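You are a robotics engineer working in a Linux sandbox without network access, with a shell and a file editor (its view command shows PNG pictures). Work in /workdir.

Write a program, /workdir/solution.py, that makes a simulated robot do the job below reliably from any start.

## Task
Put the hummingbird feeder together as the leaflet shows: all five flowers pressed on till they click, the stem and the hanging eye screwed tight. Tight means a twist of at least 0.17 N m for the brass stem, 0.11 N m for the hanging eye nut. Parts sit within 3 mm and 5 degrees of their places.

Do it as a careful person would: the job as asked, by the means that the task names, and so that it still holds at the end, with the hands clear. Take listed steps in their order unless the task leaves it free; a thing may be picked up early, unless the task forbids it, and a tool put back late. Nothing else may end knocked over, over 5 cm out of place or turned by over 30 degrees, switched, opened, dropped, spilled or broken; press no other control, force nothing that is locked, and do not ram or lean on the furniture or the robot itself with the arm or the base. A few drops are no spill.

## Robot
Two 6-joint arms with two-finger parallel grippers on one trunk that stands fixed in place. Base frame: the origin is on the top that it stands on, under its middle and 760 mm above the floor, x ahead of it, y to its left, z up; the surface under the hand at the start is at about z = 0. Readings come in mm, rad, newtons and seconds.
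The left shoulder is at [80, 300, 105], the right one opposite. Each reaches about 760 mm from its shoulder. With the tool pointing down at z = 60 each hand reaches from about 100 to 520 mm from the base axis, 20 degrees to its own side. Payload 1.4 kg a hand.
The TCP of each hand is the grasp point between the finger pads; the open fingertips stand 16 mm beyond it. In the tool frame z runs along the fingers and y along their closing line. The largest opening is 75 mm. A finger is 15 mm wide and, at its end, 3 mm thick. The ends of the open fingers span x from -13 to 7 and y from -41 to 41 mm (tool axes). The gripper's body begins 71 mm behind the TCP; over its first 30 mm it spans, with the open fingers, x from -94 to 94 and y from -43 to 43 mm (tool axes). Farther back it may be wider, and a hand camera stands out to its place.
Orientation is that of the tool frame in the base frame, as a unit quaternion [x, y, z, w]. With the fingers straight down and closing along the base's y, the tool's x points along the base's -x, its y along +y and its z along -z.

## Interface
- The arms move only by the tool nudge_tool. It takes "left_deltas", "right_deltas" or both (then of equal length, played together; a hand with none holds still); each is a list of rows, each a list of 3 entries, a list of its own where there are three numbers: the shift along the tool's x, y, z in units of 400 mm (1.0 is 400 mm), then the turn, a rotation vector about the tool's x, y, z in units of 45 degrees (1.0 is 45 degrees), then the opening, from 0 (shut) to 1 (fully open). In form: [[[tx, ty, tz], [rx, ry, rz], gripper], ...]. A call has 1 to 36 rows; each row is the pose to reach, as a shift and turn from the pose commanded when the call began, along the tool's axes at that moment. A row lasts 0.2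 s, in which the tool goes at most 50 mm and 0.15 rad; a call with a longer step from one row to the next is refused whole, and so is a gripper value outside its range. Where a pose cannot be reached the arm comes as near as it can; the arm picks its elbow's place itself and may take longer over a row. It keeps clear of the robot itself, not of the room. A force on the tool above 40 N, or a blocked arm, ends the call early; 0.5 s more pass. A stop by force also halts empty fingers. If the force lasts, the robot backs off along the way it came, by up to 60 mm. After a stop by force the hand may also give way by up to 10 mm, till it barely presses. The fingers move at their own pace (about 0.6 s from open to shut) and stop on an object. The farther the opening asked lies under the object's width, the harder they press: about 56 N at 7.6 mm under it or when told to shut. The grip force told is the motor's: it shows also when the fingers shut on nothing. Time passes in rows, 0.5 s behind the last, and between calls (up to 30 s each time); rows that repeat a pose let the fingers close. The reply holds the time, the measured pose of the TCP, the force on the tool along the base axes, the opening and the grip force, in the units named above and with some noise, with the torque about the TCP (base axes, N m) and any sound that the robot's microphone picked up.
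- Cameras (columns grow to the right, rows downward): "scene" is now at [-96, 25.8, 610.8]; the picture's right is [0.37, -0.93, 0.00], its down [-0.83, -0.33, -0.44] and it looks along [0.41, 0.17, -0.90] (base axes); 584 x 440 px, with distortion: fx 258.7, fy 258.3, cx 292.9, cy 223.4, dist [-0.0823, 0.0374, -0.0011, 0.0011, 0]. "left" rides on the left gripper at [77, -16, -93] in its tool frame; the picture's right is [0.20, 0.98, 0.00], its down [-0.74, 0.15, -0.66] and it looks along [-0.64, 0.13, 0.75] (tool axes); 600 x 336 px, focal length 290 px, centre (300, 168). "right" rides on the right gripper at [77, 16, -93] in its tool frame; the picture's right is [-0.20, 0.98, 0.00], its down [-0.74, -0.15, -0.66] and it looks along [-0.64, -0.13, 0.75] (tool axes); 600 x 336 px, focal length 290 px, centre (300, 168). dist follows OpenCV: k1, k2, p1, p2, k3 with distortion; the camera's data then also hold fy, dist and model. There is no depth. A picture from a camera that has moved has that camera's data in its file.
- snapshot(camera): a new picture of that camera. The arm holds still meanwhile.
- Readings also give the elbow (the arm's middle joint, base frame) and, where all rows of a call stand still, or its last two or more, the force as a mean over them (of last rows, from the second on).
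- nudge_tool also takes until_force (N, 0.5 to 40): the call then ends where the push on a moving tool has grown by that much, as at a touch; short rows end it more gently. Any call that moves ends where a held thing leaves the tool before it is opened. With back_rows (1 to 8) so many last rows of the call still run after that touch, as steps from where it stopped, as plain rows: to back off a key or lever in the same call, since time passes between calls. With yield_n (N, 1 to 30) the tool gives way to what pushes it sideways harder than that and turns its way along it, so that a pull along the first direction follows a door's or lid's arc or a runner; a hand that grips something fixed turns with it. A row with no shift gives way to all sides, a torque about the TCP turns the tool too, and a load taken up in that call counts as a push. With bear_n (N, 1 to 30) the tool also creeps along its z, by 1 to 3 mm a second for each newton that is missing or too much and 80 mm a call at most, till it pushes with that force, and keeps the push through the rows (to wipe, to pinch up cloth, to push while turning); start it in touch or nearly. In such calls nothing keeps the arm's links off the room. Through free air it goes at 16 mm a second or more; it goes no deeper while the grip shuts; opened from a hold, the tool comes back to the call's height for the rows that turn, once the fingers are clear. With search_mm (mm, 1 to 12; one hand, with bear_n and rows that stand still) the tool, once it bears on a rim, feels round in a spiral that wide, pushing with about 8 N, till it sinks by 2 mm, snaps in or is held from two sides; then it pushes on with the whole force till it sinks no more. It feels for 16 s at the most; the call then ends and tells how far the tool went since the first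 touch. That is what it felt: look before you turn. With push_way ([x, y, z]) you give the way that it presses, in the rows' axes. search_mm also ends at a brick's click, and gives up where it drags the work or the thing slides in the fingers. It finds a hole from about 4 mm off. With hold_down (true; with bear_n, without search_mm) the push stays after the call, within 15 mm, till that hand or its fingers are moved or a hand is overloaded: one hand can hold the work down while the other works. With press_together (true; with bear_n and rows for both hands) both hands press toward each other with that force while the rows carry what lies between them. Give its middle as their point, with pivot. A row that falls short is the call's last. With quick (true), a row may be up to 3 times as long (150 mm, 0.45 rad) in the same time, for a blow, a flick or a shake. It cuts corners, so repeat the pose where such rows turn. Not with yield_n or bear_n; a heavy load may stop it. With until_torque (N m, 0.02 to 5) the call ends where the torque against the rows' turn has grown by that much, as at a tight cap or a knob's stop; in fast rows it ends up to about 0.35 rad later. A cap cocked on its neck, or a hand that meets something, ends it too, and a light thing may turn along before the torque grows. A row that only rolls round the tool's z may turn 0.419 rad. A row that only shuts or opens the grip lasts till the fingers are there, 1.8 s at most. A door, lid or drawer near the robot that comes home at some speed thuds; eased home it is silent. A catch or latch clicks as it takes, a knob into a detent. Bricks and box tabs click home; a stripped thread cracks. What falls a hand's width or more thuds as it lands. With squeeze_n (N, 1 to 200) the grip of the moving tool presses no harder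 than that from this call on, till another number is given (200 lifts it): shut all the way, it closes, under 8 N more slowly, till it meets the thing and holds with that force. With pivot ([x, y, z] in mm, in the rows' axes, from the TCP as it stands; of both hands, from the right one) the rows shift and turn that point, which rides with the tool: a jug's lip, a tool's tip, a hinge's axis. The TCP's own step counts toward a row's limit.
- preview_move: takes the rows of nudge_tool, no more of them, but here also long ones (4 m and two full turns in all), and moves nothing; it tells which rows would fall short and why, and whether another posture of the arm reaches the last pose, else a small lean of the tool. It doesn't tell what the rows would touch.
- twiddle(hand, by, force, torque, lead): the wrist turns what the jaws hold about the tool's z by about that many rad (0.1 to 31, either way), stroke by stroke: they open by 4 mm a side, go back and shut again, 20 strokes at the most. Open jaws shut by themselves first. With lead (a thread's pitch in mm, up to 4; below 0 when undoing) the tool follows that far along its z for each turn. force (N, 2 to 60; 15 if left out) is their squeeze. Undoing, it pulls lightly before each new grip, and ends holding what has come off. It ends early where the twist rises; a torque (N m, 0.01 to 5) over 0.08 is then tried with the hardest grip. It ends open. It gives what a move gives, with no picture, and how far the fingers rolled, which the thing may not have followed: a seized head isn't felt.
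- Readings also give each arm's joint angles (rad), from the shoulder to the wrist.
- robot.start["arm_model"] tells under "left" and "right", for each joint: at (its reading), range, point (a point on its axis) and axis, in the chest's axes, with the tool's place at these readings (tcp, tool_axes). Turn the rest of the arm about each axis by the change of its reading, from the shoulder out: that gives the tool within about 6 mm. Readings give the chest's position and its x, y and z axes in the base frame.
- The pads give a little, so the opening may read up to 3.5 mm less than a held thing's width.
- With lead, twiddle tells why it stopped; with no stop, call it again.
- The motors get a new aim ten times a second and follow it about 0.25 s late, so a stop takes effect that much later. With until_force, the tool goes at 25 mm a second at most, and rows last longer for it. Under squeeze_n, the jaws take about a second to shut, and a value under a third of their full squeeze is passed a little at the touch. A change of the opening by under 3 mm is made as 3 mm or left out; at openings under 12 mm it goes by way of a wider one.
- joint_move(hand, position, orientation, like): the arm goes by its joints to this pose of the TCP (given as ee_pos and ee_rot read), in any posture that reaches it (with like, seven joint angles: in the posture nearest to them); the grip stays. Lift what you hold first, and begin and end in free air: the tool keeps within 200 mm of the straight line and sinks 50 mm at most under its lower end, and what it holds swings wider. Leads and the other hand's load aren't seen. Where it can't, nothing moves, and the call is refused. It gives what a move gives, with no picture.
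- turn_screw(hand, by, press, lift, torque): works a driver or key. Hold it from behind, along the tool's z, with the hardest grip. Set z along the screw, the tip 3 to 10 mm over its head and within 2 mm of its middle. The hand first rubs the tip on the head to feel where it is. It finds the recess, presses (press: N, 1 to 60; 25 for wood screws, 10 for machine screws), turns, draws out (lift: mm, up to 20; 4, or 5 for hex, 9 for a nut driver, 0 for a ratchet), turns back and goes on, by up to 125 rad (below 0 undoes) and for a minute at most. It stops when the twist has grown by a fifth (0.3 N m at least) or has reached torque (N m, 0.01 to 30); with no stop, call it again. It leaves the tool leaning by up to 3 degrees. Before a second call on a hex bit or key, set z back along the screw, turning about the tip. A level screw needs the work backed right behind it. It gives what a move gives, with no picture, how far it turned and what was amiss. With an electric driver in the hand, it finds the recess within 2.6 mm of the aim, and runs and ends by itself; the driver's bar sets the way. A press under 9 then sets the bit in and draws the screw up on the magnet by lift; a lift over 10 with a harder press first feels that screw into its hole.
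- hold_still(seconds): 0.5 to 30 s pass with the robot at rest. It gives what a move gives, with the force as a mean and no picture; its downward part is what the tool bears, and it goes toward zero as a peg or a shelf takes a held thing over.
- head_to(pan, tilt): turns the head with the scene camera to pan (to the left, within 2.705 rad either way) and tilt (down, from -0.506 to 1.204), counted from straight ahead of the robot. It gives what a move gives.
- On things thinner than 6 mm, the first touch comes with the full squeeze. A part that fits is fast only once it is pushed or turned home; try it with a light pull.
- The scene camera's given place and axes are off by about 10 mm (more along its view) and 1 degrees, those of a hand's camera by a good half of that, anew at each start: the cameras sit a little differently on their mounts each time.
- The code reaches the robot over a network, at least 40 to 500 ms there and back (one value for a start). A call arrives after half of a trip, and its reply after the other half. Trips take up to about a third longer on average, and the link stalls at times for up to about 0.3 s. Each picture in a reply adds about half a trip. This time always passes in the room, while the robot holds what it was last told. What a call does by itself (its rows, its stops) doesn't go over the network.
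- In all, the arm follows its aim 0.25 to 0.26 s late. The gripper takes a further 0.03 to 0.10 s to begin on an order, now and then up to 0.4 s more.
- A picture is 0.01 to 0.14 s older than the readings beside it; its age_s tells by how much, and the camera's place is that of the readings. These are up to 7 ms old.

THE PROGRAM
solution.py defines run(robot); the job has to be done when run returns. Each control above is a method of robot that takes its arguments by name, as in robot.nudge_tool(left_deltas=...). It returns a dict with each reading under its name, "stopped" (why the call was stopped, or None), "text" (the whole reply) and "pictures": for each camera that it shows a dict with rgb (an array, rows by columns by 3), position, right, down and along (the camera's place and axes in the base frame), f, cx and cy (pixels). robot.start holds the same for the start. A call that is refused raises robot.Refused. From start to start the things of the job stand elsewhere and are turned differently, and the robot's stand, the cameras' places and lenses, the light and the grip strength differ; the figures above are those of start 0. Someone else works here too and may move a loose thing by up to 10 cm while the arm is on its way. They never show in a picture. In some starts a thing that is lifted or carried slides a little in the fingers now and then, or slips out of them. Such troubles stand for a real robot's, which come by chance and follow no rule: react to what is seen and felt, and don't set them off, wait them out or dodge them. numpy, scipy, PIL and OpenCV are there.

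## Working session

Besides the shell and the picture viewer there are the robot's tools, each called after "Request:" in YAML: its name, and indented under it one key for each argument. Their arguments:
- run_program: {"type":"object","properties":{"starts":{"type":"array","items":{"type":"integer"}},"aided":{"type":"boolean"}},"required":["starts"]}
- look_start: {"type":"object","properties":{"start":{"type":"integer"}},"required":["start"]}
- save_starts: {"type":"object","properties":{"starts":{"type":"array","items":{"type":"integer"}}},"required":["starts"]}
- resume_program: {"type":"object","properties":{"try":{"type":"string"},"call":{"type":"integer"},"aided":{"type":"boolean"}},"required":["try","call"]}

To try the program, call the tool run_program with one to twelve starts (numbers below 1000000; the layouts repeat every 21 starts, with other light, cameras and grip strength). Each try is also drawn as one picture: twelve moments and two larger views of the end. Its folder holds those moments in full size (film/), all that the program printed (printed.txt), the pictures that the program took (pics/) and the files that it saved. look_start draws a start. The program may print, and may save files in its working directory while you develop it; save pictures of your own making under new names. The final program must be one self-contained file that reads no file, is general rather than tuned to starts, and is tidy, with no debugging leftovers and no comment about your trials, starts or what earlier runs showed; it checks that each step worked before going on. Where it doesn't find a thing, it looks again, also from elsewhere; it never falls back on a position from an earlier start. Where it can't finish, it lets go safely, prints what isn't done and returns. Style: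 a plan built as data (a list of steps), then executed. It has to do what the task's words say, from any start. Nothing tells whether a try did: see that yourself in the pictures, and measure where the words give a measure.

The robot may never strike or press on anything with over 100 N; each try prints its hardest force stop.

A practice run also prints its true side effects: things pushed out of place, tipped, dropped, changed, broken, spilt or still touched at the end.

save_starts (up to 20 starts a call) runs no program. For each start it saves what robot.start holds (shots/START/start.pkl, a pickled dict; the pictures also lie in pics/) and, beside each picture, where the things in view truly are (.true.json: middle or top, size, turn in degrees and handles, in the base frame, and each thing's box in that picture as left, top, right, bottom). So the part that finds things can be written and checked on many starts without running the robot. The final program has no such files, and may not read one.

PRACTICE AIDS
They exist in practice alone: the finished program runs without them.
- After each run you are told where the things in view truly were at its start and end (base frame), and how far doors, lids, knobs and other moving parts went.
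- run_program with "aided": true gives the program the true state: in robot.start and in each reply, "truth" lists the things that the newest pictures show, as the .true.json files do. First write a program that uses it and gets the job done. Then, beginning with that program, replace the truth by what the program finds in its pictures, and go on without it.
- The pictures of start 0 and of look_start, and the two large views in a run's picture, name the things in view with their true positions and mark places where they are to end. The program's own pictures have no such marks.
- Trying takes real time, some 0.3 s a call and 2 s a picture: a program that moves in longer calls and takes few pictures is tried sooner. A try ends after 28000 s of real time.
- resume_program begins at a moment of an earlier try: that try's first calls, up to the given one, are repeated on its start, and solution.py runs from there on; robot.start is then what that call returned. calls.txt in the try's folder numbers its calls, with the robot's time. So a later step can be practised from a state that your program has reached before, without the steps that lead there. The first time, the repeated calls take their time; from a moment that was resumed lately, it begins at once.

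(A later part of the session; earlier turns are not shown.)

```bash
cd /workdir; cat src/a_base.py src/b_arm.py
```

```text
"""Puts the hummingbird feeder together with the left arm, guided by its hand camera.

The arm first calibrates itself on the parts it sees. Each part is then found by its outline,
picked up, measured in the fingers against its seat in one picture, and set on, pressed or screwed.
"""
from collections import Counter
from contextlib import suppress
from dataclasses import dataclass, field
from functools import lru_cache
from itertools import groupby, islice, product, takewhile

import cv2
import numpy as np
from scipy import ndimage as ndi
from scipy.spatial import ConvexHull
from scipy.spatial.transform import Rotation

# ---------------------------------------------------------------- geometry (mm, degrees)

UP = np.array([0.0, 0.0, 1.0])


def unit(v):
    v = np.asarray(v, float)
    return v / np.maximum(np.linalg.norm(v, axis=-1, keepdims=True), 1e-12)


def spin(axis, degrees):
    return cv2.Rodrigues(np.radians(degrees) * np.asarray(axis, float))[0]


def rotvec(matrix):
    return Rotation.from_matrix(matrix).as_rotvec()


def pose(rotation=np.eye(3), position=(0, 0, 0)):
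    out = np.eye(4)
    out[:3, :3], out[:3, 3] = rotation, position
    return out


def inverse(t):
    return np.linalg.inv(t)


def carry(t, points):
    return np.asarray(points, float) @ t[:3, :3].T + t[:3, 3]


def shifted(t, offset):
    return pose(t[:3, :3], t[:3, 3] + offset)


def turned(t, axis, degrees, about):
    r = spin(axis, degrees)
    return pose(r, about - r @ about) @ t


def separation(a, b, lever):
    """How far two poses are apart, a turn counting as the way that the end of a lever goes."""
    angle = np.arccos(np.clip((np.trace(a[:3, :3].T @ b[:3, :3]) - 1) / 2, -1, 1))
    return max(np.linalg.norm(b[:3, 3] - a[:3, 3]), lever * angle)


def between(a, b, share):
    w = rotvec(a[:3, :3].T @ b[:3, :3])
    return pose(a[:3, :3] @ spin(np.degrees(w), share), a[:3, 3] + share * (b[:3, 3] - a[:3, 3]))


def heading(degrees):
    return np.array([np.cos(np.radians(degrees)), np.sin(np.radians(degrees)), 0.0])


def bearing(v):
    return np.degrees(np.arctan2(v[1], v[0]))


def wrap(degrees):
    return (degrees + 180) % 360 - 180


def lean_of(t):
    return np.degrees(np.arccos(np.clip(t[2, 2], -1, 1)))


def righted(t, lean=0.0):
    """The motion about its own origin that leaves a thing with this lean."""
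    axis = np.cross(t[:3, 2], UP) if abs(t[2, 2]) < 1 - 1e-9 else t[:3, 1]
    return turned(np.eye(4), unit(axis), lean_of(t) - lean, t[:3, 3])


def hand_rotation(azimuth, tilt, lean=0.0):
    """Camera facing along the azimuth, fingers tilted forward from straight down."""
    down = np.diag([-1.0, 1.0, -1.0])
    return spin(UP, azimuth) @ spin([0, 1, 0], -tilt) @ spin([1, 0, 0], lean) @ down


def solve(residuals, x, scale, rounds=10):
    """Robust least squares; returns the solution and its residuals."""
    def cost(r):
        return np.log1p((r / scale) ** 2).sum()

    x = np.array(x, float)
    r = residuals(x)
    for _ in range(rounds):
        jac = np.stack([(residuals(x + 1e-4 * e) - r) / 1e-4 for e in np.eye(len(x))], 1)
        weighted = jac / (1 + (r / scale) ** 2)[:, None]
        step = np.linalg.solve(weighted.T @ jac + 1e-9 * np.eye(len(x)), weighted.T @ r)
        for share in (1, 0.4, 0.1):
            trial = residuals(x - share * step)
            if cost(trial) < cost(r):
                break
        else:
            break
        gain = cost(r) - cost(trial)
        x, r = x - share * step, trial
        if gain < 1e-4 * cost(r):
            break
    return x, r


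# ---------------------------------------------------------------- the arm

JOINTS = [0, 1, 3, 4, 5, 6]
FRICTION_LAG = np.array([5, 8, 9, 6.5, 6, 7.5]) * 1e-3
STIFFNESS = np.array([80, 80, 80, 10, 10, 10])
SHAKE = (2.4, -2.2, 2, -1.8, 1.6, -1.4, 1.3, -1.2, 1.1, -1, 0.9, -0.8, 0.7, -0.5, 0)
SHAKE_WAY = np.array([1, 1, -1, 1, 1, 1])
FULL_OPENING = 75.0
TIP = 14.6
CAMERA_MOUNT = pose(Rotation.from_matrix(np.array(
    [[0.2028, 0.9792, 0], [-0.7383, 0.153, -0.6569], [-0.6433, 0.133, 0.754]]).T).as_matrix(),
    [77.4, -15.9, -92.6])
FOCAL, CENTRE = 290.2, np.array([299.5, 167.5])
# The robot keeps its hand, taken as balls (x, y, z, radius), off its body, taken as posts (x, y, top, radius).
HAND_BALLS = np.array([[96, -19, -93, 33], [0, 58, -57, 32], [0, -58, -57, 32],
                       [0, 38, -6, 34], [0, -38, -6, 34], [-50, 0, -70, 89]])
BODY_POSTS = np.array([[60, 300, 110, 40], [60, 234, 37, 24], [60, 366, 37, 24], [-25, 0, 600, 1], [0, 0, 46, 27],
                       [60, -300, 150, 45], [60, -234, 37, 24]])

# What calibration finds: offsets of joints 2 to 6, the base's height, the camera's shift and turn, the base's tilt.
OFFSETS, HEIGHT, CAMERA, TILT = slice(0, 5), 5, slice(6, 12), slice(12, 14)
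USUAL_ERROR = np.array([1.0, 0, 0, 0, 0, 0, 0, 0, 0, 0, 0, 0, -0.1, -1.15])
ERROR_SPREAD = np.array([0.8, 1.5, 3, 3, 3, 5, 4, 4, 7, 0.6, 0.6, 0.6, 0.15, 0.25])
JOINT_PLAY = np.radians([0.15, 0.05, 0.05, 0.1, 0.18, 0.1])


class Trouble(Exception):
    """A step did not go as it should."""


class Shortfall(Trouble):
    """The robot would not take the arm all the way."""


def fold_right_arm(robot):
    """Raises the idle hand and draws it back, which leaves the left arm room on that side."""
    shares = np.linspace(0, 1, 15)[1:].tolist()
    robot.nudge_tool(right_deltas=[[[0.33 * s, 0, -s], [0, -2 * s, 0], 1] for s in shares])


class Camera:
    def __init__(self, tool, error):
        e = error[CAMERA]
        self.pose = tool @ CAMERA_MOUNT @ pose(spin(e[3:6], 1), e[:3])
        self.position = self.pose[:3, 3]

    def local(self, points):
        return (np.asarray(points, float) - self.position) @ self.pose[:3, :3]

    def project(self, points):
        p = self.local(points)
        return CENTRE + FOCAL * p[..., :2] / np.maximum(p[..., 2:], 1.0)

    def rays(self, pixels):
        p = (np.asarray(pixels, float) - CENTRE) / FOCAL
        return np.concatenate([p, np.ones_like(p[..., :1])], -1) @ self.pose[:3, :3].T

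    def at_height(self, pixels, z):
        rays = self.rays(pixels)
        reach = (z - self.position[2]) / np.minimum(rays[..., 2], -1e-3)
        return self.position + rays * reach[..., None]


class Arm:
    """The left arm, moved by true poses: its calibration stands between them and the motors."""

    def __init__(self, robot):
        self.robot, self.reply = robot, robot.start
        model = robot.start["arm_model"]["left"]
        chest = np.array(robot.start["chest position"])
        self.rest = np.array(model["at"])[JOINTS]
        self.limits = np.array(model["range"])[JOINTS]
        self.points = np.array(model["point"])[JOINTS] + chest
        self.axes = unit(np.array(model["axis"])[JOINTS])
        self.home = pose(Rotation.from_matrix(np.array(model["tool_axes"]).T).as_matrix(),
                         np.array(model["tcp"]) + chest)
        self.error = USUAL_ERROR
        self.opening, self.clicked = FULL_OPENING, False
        self.anchor()

    def forward(self, q, jacobian=False):
        t, points, axes = np.eye(4), [], []
        for point, axis, angle in zip(self.points, self.axes, np.degrees(q - self.rest)):
            points.append(carry(t, point))
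            axes.append(t[:3, :3] @ axis)
            r = spin(axis, angle)
            t = t @ pose(r, point - r @ point)
        t = t @ self.home
        if jacobian:
            return t, np.vstack([np.cross(axes, t[:3, 3] - points).T, 200 * np.array(axes).T])
        return t

    def offsets(self, error):
        return np.radians(np.r_[0, error[OFFSETS]])

    def stand(self, error):
        """The motion that takes the arm's base to where it truly is."""
        return shifted(turned(np.eye(4), np.r_[error[TILT], 0], 1, self.points[0]), error[HEIGHT] * UP)

    def joints_for(self, target, near=None):
        """Joint readings at which the tool truly has this pose, or None if out of reach."""
        target = inverse(self.stand(self.error)) @ target
        if near is None:
            q = self.rest.copy()
            q[0] = -np.radians(self.outward(target[:3, 3]))
        else:
            q = near + self.offsets(self.error)
        for _ in range(40):
            t, jac = self.forward(q, True)
            miss = np.r_[target[:3, 3] - t[:3, 3], 200 * rotvec(target[:3, :3] @ t[:3, :3].T)]
            if np.abs(miss).max() < 0.01:
                q = q - self.offsets(self.error)
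                return q if self.leeway(q) > 0.03 else None
            step = np.linalg.solve(jac.T @ jac + 25 * np.eye(6), jac.T @ miss)
            q = q + step * min(1, 0.4 / np.abs(step).max())
        return None

    def leeway(self, q):
        """How far a posture is from the joints' ends and from meeting the body, 100 mm counting as a radian."""
        ways = np.maximum(carry(self.forward(q), HAND_BALLS[:, :3])[:, None] - BODY_POSTS[:, :3], [-np.inf, -np.inf, 0])
        gaps = np.linalg.norm(ways, axis=-1) - BODY_POSTS[:, 3] - HAND_BALLS[:, 3:]
        return min(gaps.min() / 100, (q - self.limits[:, 0]).min(), (self.limits[:, 1] - q).min())

    def outward(self, point):
        return bearing(np.asarray(point)[:2] - self.points[0, :2])

    def joints(self):
        return np.array(self.reply["left_joint angles"])[JOINTS]

    def read_pose(self):
        return pose(self.forward(self.joints())[:3, :3], self.reply["left_ee_pos"])

    def correct(self, read, q, error=None):
        error = self.error if error is None else error
        return self.stand(error) @ self.forward(q + self.offsets(error)) @ inverse(self.forward(q)) @ read

    def pose_at(self, q):
        return self.stand(self.error) @ self.forward(q + self.offsets(self.error))

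    def where(self):
        return self.correct(self.read_pose(), self.joints())

    def width(self):
        return self.reply["left_opening"]

    def twist(self):
        """The clockwise twist in N m: the mean of the reading and of what the wrist's lag tells."""
        return (self.reply["left_moment"][2] + STIFFNESS[5] * (self.joints()[5] - self.aim[5])) / 2

    def anchor(self):
        """Takes the place where the arm rests for the place it is told to be."""
        self.command, self.lead, self.push = self.read_pose(), np.zeros(6), 0.0
        self.aim = self.joints()
        for _ in range(2):
            t, jac = self.forward(self.aim, True)
            self.aim = self.aim + np.linalg.pinv(jac) @ np.r_[self.command[:3, 3] - t[:3, 3], 0, 0, 0]

    def send(self, rows, **options):
        self.reply = self.robot.nudge_tool(left_deltas=rows, **options)
        self.clicked |= "snap" in self.reply["text"]

    def play(self, postures, **options):
        """Sends joint postures as rows of tool poses. Tells whether a stop that was asked for came."""
        poses, longest = [self.command], 90 if options.get("quick") else 45
        for goal in map(self.forward, postures):
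            last = poses[-1]
            count = int(separation(last, goal, 320) / longest) + 1
            poses += [between(last, goal, i / count) for i in range(1, count)] + [goal]
        for first in range(1, len(poses), 36):
            batch = poses[first:first + 36]
            steps = [inverse(self.command) @ t for t in batch]
            rows = [[(s[:3, 3] / 400).tolist(), (rotvec(s[:3, :3]) / (np.pi / 4)).tolist(),
                     float(self.opening / FULL_OPENING)] for s in steps]
            self.send(rows, **options)
            stop = self.reply["stopped"]
            if stop or "out of reach" in self.reply["text"]:
                self.anchor()
                if stop and "until_torque" in options and "torque" in stop:
                    return True
                raise Trouble(stop) if stop else Shortfall("the arm fell short")
            self.command = batch[-1]
        return False

    def track(self, waypoints, step=30.0, start=None):
        """Joint postures along straight lines through true poses, or None if out of reach."""
        q, postures = self.aim if start is None else start, []
        here = self.pose_at(q)
        for goal in waypoints:
            count = int(separation(here, goal, 222) / step) + 1
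            for i in range(count):
                q = self.joints_for(between(here, goal, (i + 1) / count), q)
                if q is None:
                    return None
                postures.append(q)
            here = goal
        return postures + [q]

    def follow(self, postures, push=0.0, release=False, settle=False, **options):
        """Goes through postures, each joint led by its friction, and comes to push down with so many N.

        Releasing lets the push die away over the last rows. Settling shakes the friction off at the end.
        """
        postures, rows = postures + postures[-1:] * (2 + int(abs(push - self.push) / 3) - len(postures)), []
        for i, q in enumerate(postures, 1):
            wanted = min(push, 3 * (len(postures) - i)) if release else push
            self.lead = np.clip(self.lead + (q - self.aim) / 1e-3, -1, 1)
            self.aim, self.push = q, self.push + np.clip(wanted - self.push, -3, 3)
            rows.append(q + self.lead * FRICTION_LAG - self.push * self.forward(q, True)[1][2] / 1000 / STIFFNESS)
        if settle:
            rows += [self.aim + a * SHAKE_WAY * FRICTION_LAG for a in SHAKE]
        stopped = self.play(rows, **options)
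        if settle:
            self.anchor()
        return stopped

    def move(self, *waypoints, step=30.0, **options):
        postures = self.track(waypoints, step)
        if postures is None:
            raise Trouble("a pose is out of reach")
        return self.follow(postures, **options)

    def home_in(self, goal):
        """Creeps till the readings show the tool right over or at the goal. Gives the pose that was aimed at."""
        aimed = goal
        for _ in range(4):
            self.move(aimed, step=2)
            miss = (goal - self.where())[:3, 3] * [1, 1, 0]
            if np.linalg.norm(miss) < 0.45:
                break
            aimed = shifted(aimed, 0.8 * miss)
        return aimed

    def press(self, newtons):
        if newtons != self.push:
            self.follow([self.aim], newtons)

    def grip(self, opening, **options):
        self.opening = min(opening, FULL_OPENING)
        row = [[0, 0, 0], [0, 0, 0], float(self.opening / FULL_OPENING)]
        self.send([row] * 2, **options)
        return self.width()

    def look(self):
        return View(self, self.robot.snapshot(camera="left")["pictures"]["left"]["rgb"])
```

```bash
cd /workdir; cat src/g_motion.py
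```

```text
# ---------------------------------------------------------------- moving among the parts

BODY = np.array([[x, y, z] for x in (-94, 94) for y in (-45, 45) for z in (-71, -180)])
WRIST = np.concatenate([circle(80, 16) + [-46, 0, z] for z in (-133, -197)])
TRAY_HALF, TRAY_RIM, TALLEST_LOOSE = 105.0, 16.0, 104.0
# The leaflet stands a little way behind the tray and leans back.
LEAFLET_GAP, INTO_LEAFLET = 20.0, spin([0, 1, 0], 20)[:, 0]
MARGIN, BITE, SLACK = 14.0, 6.0, 14.0
SHOULDER, ELBOW = np.eye(6)[1:3]
LIFTS = (0, 0.05, 0.1, 0.17, 0.26, 0.38, 0.5, 0.65, 0.8)
LEVERS = np.array([380, 380, 330, 300, 300, 280])
CLEAR_PIXEL = np.array([300.0, 90.0])


def holding(point, azimuth, tilt):
    """The tool pose with a point between the pads, near their ends."""
    r = hand_rotation(azimuth, tilt)
    return pose(r, point - (TIP - BITE) * r[:, 2])


def carrying(held, place, azimuth, lean=0.0):
    """The tool pose that has a held part upright, or leaning, with its foot at a place."""
    tool = pose(hand_rotation(azimuth, 0))
    tool = righted(tool @ held.pose, lean) @ tool
    return shifted(tool, place - (tool @ held.pose)[:3, 3])


def azimuth_of(tool):
    return bearing(tool[:3, 1]) - 90


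def paced(corners):
    """Postures along a path through joint space that sets out and arrives slowly."""
    length, marks = np.r_[0, np.cumsum(np.abs(np.diff(corners, axis=0) * LEVERS).max(1) + 1e-6)], [0]
    while marks[-1] < length[-1]:
        marks.append(marks[-1] + min(36, 8 + 0.7 * marks[-1], 4 + 0.4 * (length[-1] - marks[-1])))
    return list(np.stack([np.interp(marks[1:], length, column) for column in np.transpose(corners)], 1))


class Gauge:
    """Tells how much room the hand and its load have at a tool pose."""

    def __init__(self, things, width, load=None):
        pieces = hand_pieces(width) + [BODY, WRIST] + ([load.points()] if load else [])
        self.hulls, self.corners = [faces(piece) for piece in pieces], np.concatenate(pieces)
        self.points = np.concatenate([np.zeros((0, 3))] + [thing.points() for thing in things])

    def gap(self, tool):
        local = carry(inverse(tool), self.points)
        local = local[np.linalg.norm(local, axis=1) < 250]
        return min(outside(planes, local).min(initial=100) for planes in self.hulls)

    def room(self, tool, floor):
        above = carry(tool, self.corners)[:, 2].min() - floor
        return min(above, self.gap(tool))

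    def aloft(self, tool):
        """Whether the fingers are clear of the table and the body of the tray's rim."""
        fingers, body = (carry(tool, points)[:, 2].min() for points in (self.corners[:8], np.r_[BODY, WRIST]))
        return fingers > 0 and body > TRAY_RIM + 3

    def fits(self, tool, gap):
        return self.aloft(tool) and self.gap(tool) > gap


class Bench:
    """The arm among the things it knows of. The held part's pose is in the tool frame.

    While in doubt, it takes it that things may be anywhere.
    """

    def __init__(self, robot):
        self.arm = Arm(robot)
        self.loose, self.feeder, self.held, self.tray = [], [], None, None
        self.in_doubt, self.setbacks = True, 0

    def things(self, but=None):
        return [thing for thing in self.loose + self.feeder if thing is not but]

    def gauge(self):
        width = self.held.width() if self.held else max(self.arm.width(), self.arm.opening)
        return Gauge(self.things(), width, self.held)

    def floor(self):
        """The height above which there is nothing but what the arm knows of."""
        return TALLEST_LOOSE if self.in_doubt else TRAY_RIM

    def skyline(self):
        """The height that the hand keeps above on its way, since the feeder may be moved at any time."""
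        return max([self.floor()] + [thing.top() for thing in self.feeder])

    def leeway(self, tool):
        q = self.arm.joints_for(tool) if self.in_bounds(tool) else None
        return 0 if q is None else self.arm.leeway(q)

    def reaches(self, *tools, leeway=0.07):
        return all(self.leeway(tool) > leeway for tool in tools)

    def easiest(self, azimuths, tools_at):
        """The first azimuth at whose tool poses the arm has ample leeway, or else that with the most."""
        return max(azimuths, key=lambda azimuth: min(0.15, *map(self.leeway, tools_at(azimuth))))

    def in_bounds(self, tool):
        """Whether the hand is clear of the trunk, of what stands at the left and of the leaflet behind the tray."""
        body = carry(tool, BODY)
        foremost = (np.r_[body[::2], carry(tool, WRIST)] @ INTO_LEAFLET).max()
        before_leaflet = self.tray is None or foremost < INTO_LEAFLET[0] * (self.tray[0] + TRAY_HALF + LEAFLET_GAP)
        return before_leaflet and body[:, 1].max() < 600 and np.linalg.norm(carry(tool, [0, 0, -70])[:2]) > 95

    def way_to(self, goal, floor=None):
        """A way to a pose or a posture that lifts the hand, at the shoulder, at the elbow or straight, as needed."""
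        start, end = self.arm.aim, goal if goal.ndim == 1 else self.arm.joints_for(goal)
        if end is None:
            return None
        gauge, leeway = self.gauge(), min(0, self.arm.leeway(start) - 0.02)

        def clear(a, b, height, need):
            return all(gauge.room(self.arm.pose_at(q), height) > need and self.arm.leeway(q) > leeway
                       for q in paced([a, b])[::-1])

        def lifted(q, height, share):
            need = share * min(MARGIN, gauge.room(self.arm.pose_at(q), TRAY_RIM)) - 3
            ways_up = SHOULDER, ELBOW, np.linalg.pinv(self.arm.forward(q, True)[1])[:, 2] * -300
            high = [(i / 2 + lift, q - lift * joints) for i, joints in enumerate(ways_up) for lift in LIFTS]
            return [(cost, up) for cost, up in high if clear(up, up, height, MARGIN) and clear(q, up, TRAY_RIM, need)]

        for height, share in ((floor or self.skyline(), 1), (self.floor(), 1), (self.floor(), 0.5)):
            ways = product(lifted(start, height, share), lifted(end, height, share))
            for (_, up), (_, over) in sorted(ways, key=lambda way: way[0][0] + way[1][0]):
                if clear(over, up, height, MARGIN):
                    return paced([start, up, over, end])
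        return None

    def travel(self, goal, floor=None, settle=False):
        postures = self.way_to(goal, floor)
        if postures is None:
            raise Trouble("there is no free way")
        self.arm.follow(postures, settle=settle)

    def rise(self, height):
        """Goes straight up by so much, or as far as the arm can."""
        here = self.arm.pose_at(self.arm.aim)
        for share in (1, 0.8, 0.6, 0.4, 0.2):
            postures = self.arm.track([shifted(here, share * height * UP)], 9)
            if postures:
                with suppress(Shortfall):
                    self.arm.follow(postures)
                return

    def look_at(self, point, azimuth, tilt, distance, berth=MARGIN):
        """Takes a picture of a point from the free pose that is nearest to the wanted one."""
        self.arm.opening = FULL_OPENING
        gauge = self.gauge()
        changes = product((0, 25, 50, 80, 120), (0, 20, -20, 45, -45, 75, -75, 110, -110), (0, 10, -10, 20, 32))
        for farther, turn, more in sorted(changes, key=lambda c: 0.6 * c[0] + abs(c[1]) + 2 * abs(c[2])):
            r = hand_rotation(azimuth + turn, tilt + more)
            camera = Camera(pose(r), self.arm.error)
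            tool = pose(r, point - camera.position - (distance + farther) * unit(camera.rays(CLEAR_PIXEL)))
            if gauge.room(tool, self.floor()) > MARGIN + 2 and gauge.gap(tool) > berth and self.leeway(tool) > 0.1:
                self.travel(tool)
                return self.arm.look()
        raise Trouble("there is no free view")

    def across_rim(self, point, azimuth):
        """How squarely fingers that close at a point would cross the tray's rim, which they could catch there."""
        beyond = np.full(2, np.inf) if self.tray is None else np.abs(point - self.tray)[:2] - TRAY_HALF
        return (beyond.max() < 35) * (beyond > -35) @ np.abs(heading(azimuth + 90)[:2])

    def grasps(self, thing, tilts):
        """Tool poses at which the open hand fits round a loose part, the handiest first.

        After a setback another side is tried first, and less room will do.
        """
        point, period = thing.grip(), SHAPES[thing.kind].period
        gauge = Gauge(self.things(but=thing), thing.width() + SLACK)
        handy = self.arm.outward(point) + (0, 0, 55, -55)[self.setbacks % 4]
        if lying(thing.pose):
            options = [(0, bearing(thing.pose[:3, 2]) + turn) for turn in (0, 180)]
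        else:
            options = [(80 * bool(period and turn % period), bearing(thing.pose[:3, 0]) + turn)
                       for turn in range(0, 360, 12)]
        options.sort(key=lambda o: o[0] + abs(wrap(o[1] - handy)) + 200 * self.across_rim(point, o[1]))
        for gap, tilt, (_, azimuth) in product((5, max(1.5 - self.setbacks, -2)), tilts, options):
            tool = holding(point, azimuth, tilt)
            above = shifted(tool, self.headroom(thing, tool) * UP)
            if gauge.fits(tool, gap) and gauge.fits(shifted(tool, 15 * UP), gap) and self.reaches(tool, above):
                yield tool

    def headroom(self, thing, tool):
        """How far the hand has to rise for its fingertips to pass over a thing."""
        return thing.top() + TIP + 8 - tool[2, 3]

    def close_on(self, thing):
        if abs(self.arm.grip(0, squeeze_n=KINDS[thing.kind].squeeze) - thing.width()) > 4:
            raise Trouble(f"the fingers did not get the {thing.kind}")

    def pick(self, thing, tool):
        """Takes a last look at a loose part, grips it with the tool's pose corrected, and lifts it."""
        planned = thing.grip()
        view = self.look_at(thing.points().mean(0), azimuth_of(tool), 10, 170)
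        found = refine(view, thing.kind, thing.pose, 14)
        if found.support < PLAIN:
            raise Trouble(f"the {thing.kind} is not where it was")
        turn = wrap(bearing(found.pose[:3, 2]) - bearing(thing.pose[:3, 2])) * lying(thing.pose)
        thing.pose = found.pose
        tool = shifted(turned(tool, UP, turn, planned), thing.grip() - planned)
        self.arm.opening = thing.width() + SLACK
        self.travel(shifted(tool, self.headroom(thing, tool) * UP), TRAY_RIM)
        self.arm.move(shifted(tool, 8 * UP), step=9)
        self.arm.move(tool, step=4)
        short = self.arm.where()[2, 3] - tool[2, 3]
        if short > 2.5:
            self.arm.move(shifted(tool, -short * UP), step=4)
        if self.arm.where()[2, 3] > tool[2, 3] + 9:
            raise Trouble(f"the fingers do not get down beside the {thing.kind}")
        self.close_on(thing)
        held = Thing(thing.kind, inverse(self.arm.where()) @ thing.pose, thing.upturned)
        square = unit(held.pose[:3, 2] * [1, 0, 1])
        held.pose = turned(held.pose, np.cross(held.pose[:3, 2], square), np.degrees(1), held.grip())
        held.pose = shifted(held.pose, -held.grip() * [0, 1, 0])
        self.held, self.arm.clicked = held, False
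        self.loose.remove(thing)
        self.rise(32)

    def sight_held(self, view):
        """Measures how the part sits in the fingers."""
        tool, shape = view.tool(), SHAPES[self.held.kind]
        t, _ = slide([view], shape, tool @ self.held.pose, 7, view.camera().pose[:3, :2].T)
        across = unit(np.cross(tool[:3, 1], t[:3, 2]))
        axes = np.array([across, np.cross(t[:3, 2], across), t[:3, 2]]).T
        pivot = carry(inverse(self.held.pose), self.held.grip())
        sway = KINDS[self.held.kind].sway
        found = fit(view, shape, t, [2, 1, 2, sway / 5, sway, 15 * bool(shape.period)], pivot, axes)
        if found.support < 0.35:
            raise Trouble(f"the {self.held.kind} is not seen in the fingers")
        self.held.pose = inverse(tool) @ found.pose

    def let_go(self, thing):
        """Opens the fingers round a thing and rises clear of it."""
        self.arm.press(0)
        self.arm.grip(self.arm.width() + SLACK)
        self.held = None
        self.rise(self.headroom(thing, self.arm.where()))
```

```bash
cd /workdir; cat src/i_job.py
```

```text
# ---------------------------------------------------------------- the job

HOVER, ELBOW_ROOM = 6.0, 170.0
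DITHER = np.r_[np.zeros((2, 3)), circle(2.5, 4)]
CIRCLING = (0, 4, 7, 10, 5)
SWIRL = [min(1, turn / 90, (810 - turn) / 90) * heading(turn) for turn in range(45, 811, 45)]
UPRIGHT_ENOUGH = {"stem": (0, 7), "nut": (0, 12, 20, 28, 34, 39), "flower": (0, 10, 18), "cup": (0, 15, 25, 32)}
ON_ITS_SIDE = (85, 92, 99, 104)
TILTS, ANY_TILT = (12, 18, 25, 30, 0, -12), (0, 12, -12, 24, -24, 33)
TURNS = sorted(range(-105, 106, 15), key=abs)
# How far a twist reading must exceed the twist asked for, given the wrist's friction, and where turning stops.
TWIST_SURE, TWIST_AMPLE = 0.15, 0.22


class Job(Watch):
    """Builds the feeder."""

    # Fetching and putting down

    def places(self, held, leans, spots=None, turns=TURNS, but=None):
        """Tool poses that bring a held part down at a free spot with one of the leans."""
        gauge = Gauge(self.things(but), held.width() + SLACK, held)
        for lean in leans:
            down = carrying(held, np.zeros(3), 0, lean)
            points = carry(down, held.points())
            down = shifted(down, -np.r_[(points.min(0) + points.max(0))[:2] / 2, points[:, 2].min()])
            if gauge.aloft(shifted(down, TRAY_FLOOR * UP)):
                for turn, spot in product(turns, spots or self.spare_spots(held.kind)):
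                    tool = pose(spin(UP, self.arm.outward(spot) + turn), spot) @ down
                    if gauge.fits(tool, 8) and self.reaches(tool, shifted(tool, 30 * UP)):
                        yield tool

    def put_down(self, places):
        """Lowers the held part at the first of the places that it can get to. Gives it as it should come to rest."""
        tool = next((tool for tool in islice(places, 8) if self.way_to(shifted(tool, 30 * UP))), None)
        if tool is None:
            raise Trouble(f"there is no place to put the {self.held.kind}")
        self.travel(shifted(tool, 30 * UP))
        self.arm.move(shifted(tool, 6 * UP), step=6)
        self.arm.move(tool, step=2)
        thing, self.held = come_to_rest(self.held.kind, tool @ self.held.pose), None
        return thing

    def set_aside(self, places):
        self.loose.append(self.put_down(places))
        self.let_go(self.loose[-1])

    def upending(self, thing):
        """A grasp of a part and the least lean at which it can then be put down, or None."""
        grasps = list(self.grasps(thing, (0, 12, -12, 20, -20, 26, -26, 31, -31, 35, -35)))
        for lean, tool in product(ON_ITS_SIDE if thing.upturned else UPRIGHT_ENOUGH[thing.kind], grasps):
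            held = Thing(thing.kind, inverse(tool) @ thing.pose, thing.upturned)
            if next(self.places(held, [lean + 2], but=thing), None) is not None:
                return tool, lean
        return None

    def make_room(self, thing):
        """Puts aside the nearest of the parts that keep the hand from one."""
        def distance(point):
            return np.linalg.norm(point - thing.grip())

        for other in sorted(self.loose, key=lambda t: distance(t.core())):
            tool = next(self.grasps(other, ANY_TILT), None)
            if tool is not None and distance(other.core()) < ELBOW_ROOM:
                self.pick(other, tool)
                self.sight_held(self.arm.look())
                spots = sorted(self.spare_spots(other.kind), key=lambda spot: -min(distance(spot), ELBOW_ROOM))
                return self.set_aside(self.places(self.held, [lean_of(other.pose)], spots))
        raise Trouble(f"the {thing.kind} lies where the hand cannot take it")

    def stand_up(self, thing, at_once):
        """Puts a part down nearer to upright and within reach, or first lays it so that this can be done."""
        tool, lean = at_once and self.upending(thing) or (next(self.grasps(thing, ANY_TILT), None), None)
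        if tool is None:
            return self.make_room(thing)
        self.pick(thing, tool)
        self.sight_held(self.arm.look())
        if lean is None:
            across = self.places(self.held, [lean_of(thing.pose)], turns=(90, -90, 70, -70, 50, -50))
            places = (t for t in islice(across, 24) if self.upending(come_to_rest(thing.kind, t @ self.held.pose)))
        else:
            places = self.places(self.held, lean + np.arange(7))
        self.set_aside(places)

    def fetch(self, kind, tilts):
        """Takes a part of this kind upright into the hand."""
        for attempt in range(5):
            things = sorted((t for t in self.loose if t.kind == kind), key=lambda t: round(lean_of(t.pose) / 20))
            if not things:
                raise Trouble(f"no {kind} is in sight")
            for thing in things:
                tool = next(self.grasps(thing, tilts), None) if lean_of(thing.pose) < 20 else None
                if tool is not None:
                    return self.pick(thing, tool)
            self.stand_up(things[-1], at_once=attempt > 0 or self.setbacks % 3 < 2)
        raise Trouble(f"the {kind} does not get upright")

    def stand_basin(self, step):
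        """Brings the basin to where the arm has room to work on the feeder's top."""
        self.fetch(step.kind, (25, 30, 20))
        spots = sorted(WORK_SPOTS, key=lambda s: any(np.linalg.norm((t.core() - s)[:2]) < 145 for t in self.loose))
        self.add_to_feeder(self.put_down(self.places(self.held, [0], spots)))
        return self.feeder[0]

    # Setting parts on

    def seat(self, step, height):
        """The point of the feeder, in its own frame, where the step's part goes."""
        if step.kind != "flower":
            return height * UP
        return SPIGOTS[min(set(range(5)) - set(self.ports()))] + height * UP

    def over(self, step, height, azimuth):
        return carrying(self.held, carry(self.feeder[0].pose, self.seat(step, height)), azimuth)

    def clear_height(self, step):
        """The height on the feeder at which the step's part passes over all of it."""
        return max(step.entry, max(t.top() for t in self.feeder) - self.feeder[0].pose[2, 3]) + HOVER

    def tilts_for(self, point):
        """The hand's tilts with which it can work at a point."""
        azimuths = self.arm.outward(point) + np.array([30, 55])
        return [tilt for tilt in TILTS if any(self.reaches(holding(point, a, tilt)) for a in azimuths)] or [30]

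    def sight_both(self, step):
        view = self.arm.look()
        self.sight_held(view)
        if not self.sight_feeder(view, self.seat(step, step.entry)):
            raise Trouble("the feeder is not where it was")

    def align(self, step, azimuth):
        """Brings the held part just over its seat, measuring both in the same pictures."""
        for _ in range(4):
            self.sight_both(step)
            goal = self.over(step, step.entry + HOVER, azimuth)
            if np.linalg.norm((goal - self.arm.where())[:3, 3]) < 3:
                return
            self.arm.move(shifted(goal, max(self.arm.where()[2, 3] - goal[2, 3], 0) * UP), goal, step=8, settle=True)

    def align_cover(self, step, azimuth):
        """The cover hides the basin, so the two are measured side by side."""
        high = self.clear_height(step) + 2 * HOVER
        self.travel(shifted(self.over(step, high, azimuth), 115 * heading(azimuth + 90)), settle=True)
        self.sight_both(step)
        self.arm.move(self.over(step, high, azimuth), step=20)
        self.arm.move(self.over(step, step.entry + HOVER, azimuth), step=5, settle=True)
        self.sight_held(self.arm.look())

    def offset_from(self, step, height):
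        """Where the held part's foot is from its seat at a height."""
        return (self.arm.where() @ self.held.pose)[:3, 3] - carry(self.feeder[0].pose, self.seat(step, height))

    def astray(self, step):
        """Whether the held part has missed its seat. The cover hides its own, so there the readings have to tell."""
        if step.kind != "cover":
            self.sight_both(step)
        miss = self.offset_from(step, step.rest)
        return miss[2] < -4.5 or step.kind != "cover" and np.linalg.norm(miss[:2]) > 4.5

    def lower(self, step, azimuth, offset):
        """Lowers the held part gently, circling it wider and wider where it is held up. Tells whether it went on."""
        start = self.arm.home_in(shifted(self.over(step, step.entry + 2, azimuth), offset))
        end = shifted(start, (step.rest - step.entry - 2) * UP)
        for radius in CIRCLING:
            if radius:
                middle = shifted(end, (self.offset_from(step, step.rest)[2] - 4) * UP)
                self.arm.move(*[shifted(middle, radius * way) for way in SWIRL], step=12, push=2)
            for _ in range(5):
                before = self.offset_from(step, step.rest)[2]
                self.arm.move(shifted(end, max(before - 10, -5) * UP), step=2, push=2)
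                if not 4 < self.offset_from(step, step.rest)[2] < before - 5:
                    break
            if self.astray(step):
                break
            if self.offset_from(step, step.rest)[2] < min(0.45 * (step.entry - step.rest), 5):
                return True
        return False

    def set_on(self, step):
        """Fetches the step's part and leaves it, still gripped, loosely on its seat."""
        high = self.clear_height(step)
        point = carry(self.feeder[0].pose, self.seat(step, high + KINDS[step.kind].holds[0][0] + 5))
        self.fetch(step.kind, self.tilts_for(point))
        azimuths = self.arm.outward(point) + np.array([50, 40, 30, 15] * bool(step.turns) + TURNS)
        azimuth = self.easiest(azimuths, lambda a: (self.over(step, high + 3, a), self.over(step, step.rest - 5, a)))
        if step.kind != "cover":
            self.travel(self.over(step, high, azimuth), settle=True)
        for offset in DITHER:
            (self.align_cover if step.kind == "cover" else self.align)(step, azimuth)
            if self.lower(step, azimuth, spin(UP, azimuth) @ offset):
                break
            self.arm.move(self.over(step, step.entry + HOVER, azimuth), step=4, settle=True)
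        else:
            raise Trouble(f"the {step.kind} does not go on")
        yaw = pose(spin(UP, bearing((self.arm.where() @ self.held.pose)[:3, 0])))
        if step.kind == "cover":
            self.feeder[0].pose = shifted(yaw, self.feeder[0].pose[:3, 3])
        thing, self.held = Thing(step.kind, shifted(yaw, carry(self.feeder[0].pose, self.seat(step, step.seat)))), None
        self.add_to_feeder(thing)
        return thing

    def take_hold(self, thing):
        """Comes down on a part of the feeder and grips it."""
        if self.look_at_feeder(thing) is None:
            raise Trouble("the feeder is not where it was")
        point, tilt = thing.grip(), self.tilts_for(thing.grip() + 20 * UP)[0]
        azimuth = self.easiest(self.arm.outward(point) + np.array(TURNS), lambda a: [holding(point, a, tilt)])
        tool = holding(point, azimuth, tilt)
        heights = [shifted(tool, share * (self.headroom(thing, tool) + 7) * UP) for share in (1, 0.7, 0.4)]
        self.arm.opening, self.arm.clicked = thing.width() + SLACK, False
        self.travel(next(filter(self.reaches, heights), tool))
        self.arm.move(tool, step=5)
        self.close_on(thing)

    # The ways to make a part fast

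    def rest(self, thing, step):
        """Parts that only lie on their seats need nothing more."""

    def clip(self, thing, step):
        """Presses harder and harder till the part clicks.

        One that is seen on its spigot and takes a second full press without a click is on already.
        """
        thing.work += 1
        for newtons in range(8, 34, 4):
            if not self.arm.clicked:
                self.arm.press(newtons)
        if not self.arm.clicked and thing.work < 2:
            raise Trouble(f"the {thing.kind} does not click")

    def screw(self, thing, step):
        """Turns a part down stroke by stroke till the twist rises, then tightens it."""
        axis, tilt = thing.grip(), 180 - lean_of(self.arm.where())
        first, last = (self.farthest_turn(axis + 3 * UP, tilt, sense) for sense in (1, -1))
        needed, limit = 360 * step.turns, 0.12
        enough = max(thing.work, needed) + 0.6 * needed
        while thing.work < enough:
            tool = self.arm.pose_at(self.arm.aim)
            pace = {"step": 20, "until_torque": limit} if thing.work > 0.8 * needed else {}
            stopped = self.arm.move(*arc(tool, last, axis), push=5 if thing.work < 300 else 9, release=True, **pace)
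            stiff = stopped or self.arm.twist() > 0.2
            thing.work += clockwise(tool, azimuth_of(self.arm.where()))
            self.regrip(thing, holding(axis, first, tilt))
            if stiff and self.tighten(thing, step):
                return
            limit += 0.04 * stopped
        raise Trouble(f"the {thing.kind} does not get tight")

    def farthest_turn(self, point, tilt, sense):
        """The last azimuth, going to one side, at which the hand can hold a point."""
        azimuths = self.arm.outward(point) + sense * np.arange(0, 121, 5)
        within = takewhile(lambda a: self.reaches(holding(point, a, tilt), leeway=0.1), azimuths[1:])
        return [azimuths[0], *within][-1]

    def regrip(self, thing, tool):
        """Opens, turns back about the part and grips it again."""
        self.arm.grip(thing.width() + SLACK)
        self.arm.move(*arc(tool, azimuth_of(self.arm.where()), thing.grip())[::-1], tool, step=60, quick=True)
        self.close_on(thing)

    def tighten(self, thing, step):
        """Turns on by small steps with the hardest grip, holding the feeder down. Tells if the twist was there."""
        self.arm.grip(0, squeeze_n=200)
        self.arm.press(14)
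        tool, excess = self.arm.pose_at(self.arm.aim), []
        for angle in range(3, 46, 3):
            self.arm.move(turned(tool, UP, -angle, thing.grip()), push=14)
            excess.append(self.arm.twist() - step.twist)
            if excess[-1] > TWIST_AMPLE or angle > 18 and excess[-1] < 0:
                break
        self.arm.move(turned(tool, UP, 4 - angle, thing.grip()), push=14)
        return excess[-1] > TWIST_AMPLE or np.mean(excess[-3:]) > TWIST_SURE

    # Running the plan

    def steps_left(self):
        """The steps of the plan whose parts are not yet fast on the feeder."""
        done = census(thing for thing in self.feeder if thing.fast)
        return [step for i, step in enumerate(PLAN) if census(PLAN[:i + 1])[step.kind] > done[step.kind]]

    def do(self, step):
        """Does what is left of a step and checks the result."""
        thing = next((t for t in self.feeder if t.kind == step.kind and not t.fast), None)
        if thing:
            self.take_hold(thing)
        else:
            thing = step.bring(self, step)
        step.finish(self, thing, step)
        thing.fast = True
        self.let_go(thing)
        self.inspect()

    def free_hand(self):
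        """Puts down what the hand still holds, opens it and rises."""
        self.arm.press(0)
        if self.held and self.arm.width() > self.held.width() - 6:
            self.rise(max(30, self.skyline() + MARGIN - foot(self.held.kind, self.arm.where() @ self.held.pose)))
            leans = [0, lean_of(pose(hand_rotation(0, 0)) @ self.held.pose)]
            self.loose.append(self.put_down(self.places(self.held, leans)))
        self.held = None
        self.arm.grip(self.arm.width() + SLACK)
        self.rise(60)

    def take_stock(self):
        """Frees the hand and finds out anew where everything is. A bare basin counts as a loose part."""
        self.free_hand()
        views = self.find_feeder() if len(self.feeder) > 1 else []
        if views:
            self.inspect()
        elif len(self.feeder) > 2:
            raise Trouble("the feeder is not found")
        else:
            self.feeder = []
        self.survey(views)
        self.in_doubt = False

    def withdraw(self):
        """Leaves the hand open, high above the table and away from the feeder."""
        try:
            self.free_hand()
            self.travel(pose(hand_rotation(0, 20), [280, 300, 190]))
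        except (Trouble, self.arm.robot.Refused) as trouble:
            print(f"Trouble while withdrawing the hand: {trouble}")
        self.arm.grip(FULL_OPENING)


def clockwise(tool, azimuth):
    """How far a tool has to turn clockwise to face along an azimuth."""
    return (azimuth_of(tool) - azimuth + 20) % 360 - 20


def arc(tool, azimuth, axis):
    """Poses that turn a tool clockwise about an upright axis till it faces along an azimuth."""
    sweep = clockwise(tool, azimuth)
    return [turned(tool, UP, -a, axis) for a in np.linspace(0, sweep, int(abs(sweep) / 15) + 2)[1:]]


@dataclass
class Step:
    """A part, how it is brought to its place and how it is made fast there.

    Heights are those of its foot on the feeder: where it meets its seat, where it rests loosely and
    where it ends. A thread takes about so many turns, and the twist is the least that counts as tight, in N m.
    """
    text: str
    kind: str
    bring: object
    finish: object
    entry: float = 0.0
    rest: float = 0.0
    seat: float = 0.0
    turns: float = 0.0
    twist: float = 0.0


PLAN = [
    Step("stand the basin within reach", "basin", Job.stand_basin, Job.rest),
    Step("lay the cover on the basin", "cover", Job.set_on, Job.rest, entry=61, rest=COVER_FOOT, seat=COVER_FOOT),
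    *[Step(f"press flower {n} on till it clicks", "flower", Job.set_on, Job.clip,
           entry=48.5, rest=42.3, seat=FLOWER_FOOT) for n in range(1, 6)],
    Step("screw the brass stem tight", "stem", Job.set_on, Job.screw,
         entry=70, rest=66.5, seat=58, turns=6, twist=0.17),
    Step("slide the ant moat cup onto the stem", "cup", Job.set_on, Job.rest, entry=156, rest=117.5, seat=117.5),
    Step("screw the hanging eye tight", "nut", Job.set_on, Job.screw,
         entry=156, rest=152, seat=145.7, turns=6, twist=0.11),
]
PATIENCE = 9


def execute(job):
    """Works through the plan, taking stock after each trouble, till it is done or makes no headway."""
    fewest_left = len(PLAN)
    while (job.in_doubt or job.steps_left()) and job.setbacks < PATIENCE:
        try:
            if job.in_doubt:
                job.take_stock()
            else:
                job.do(job.steps_left()[0])
                if len(job.steps_left()) < fewest_left:
                    fewest_left, job.setbacks = len(job.steps_left()), 0
        except (Trouble, job.arm.robot.Refused) as trouble:
            print(f"Trouble: {trouble}")
            job.in_doubt, job.setbacks = True, job.setbacks + 1


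def run(robot):
    fold_right_arm(robot)
    job = Job(robot)
    execute(job)
    job.withdraw()
    if job.steps_left():
        print("Not done: " + "; ".join(step.text for step in job.steps_left()))
    else:
        print("The feeder is put together" + (", but the last check failed." if job.in_doubt else "."))
```

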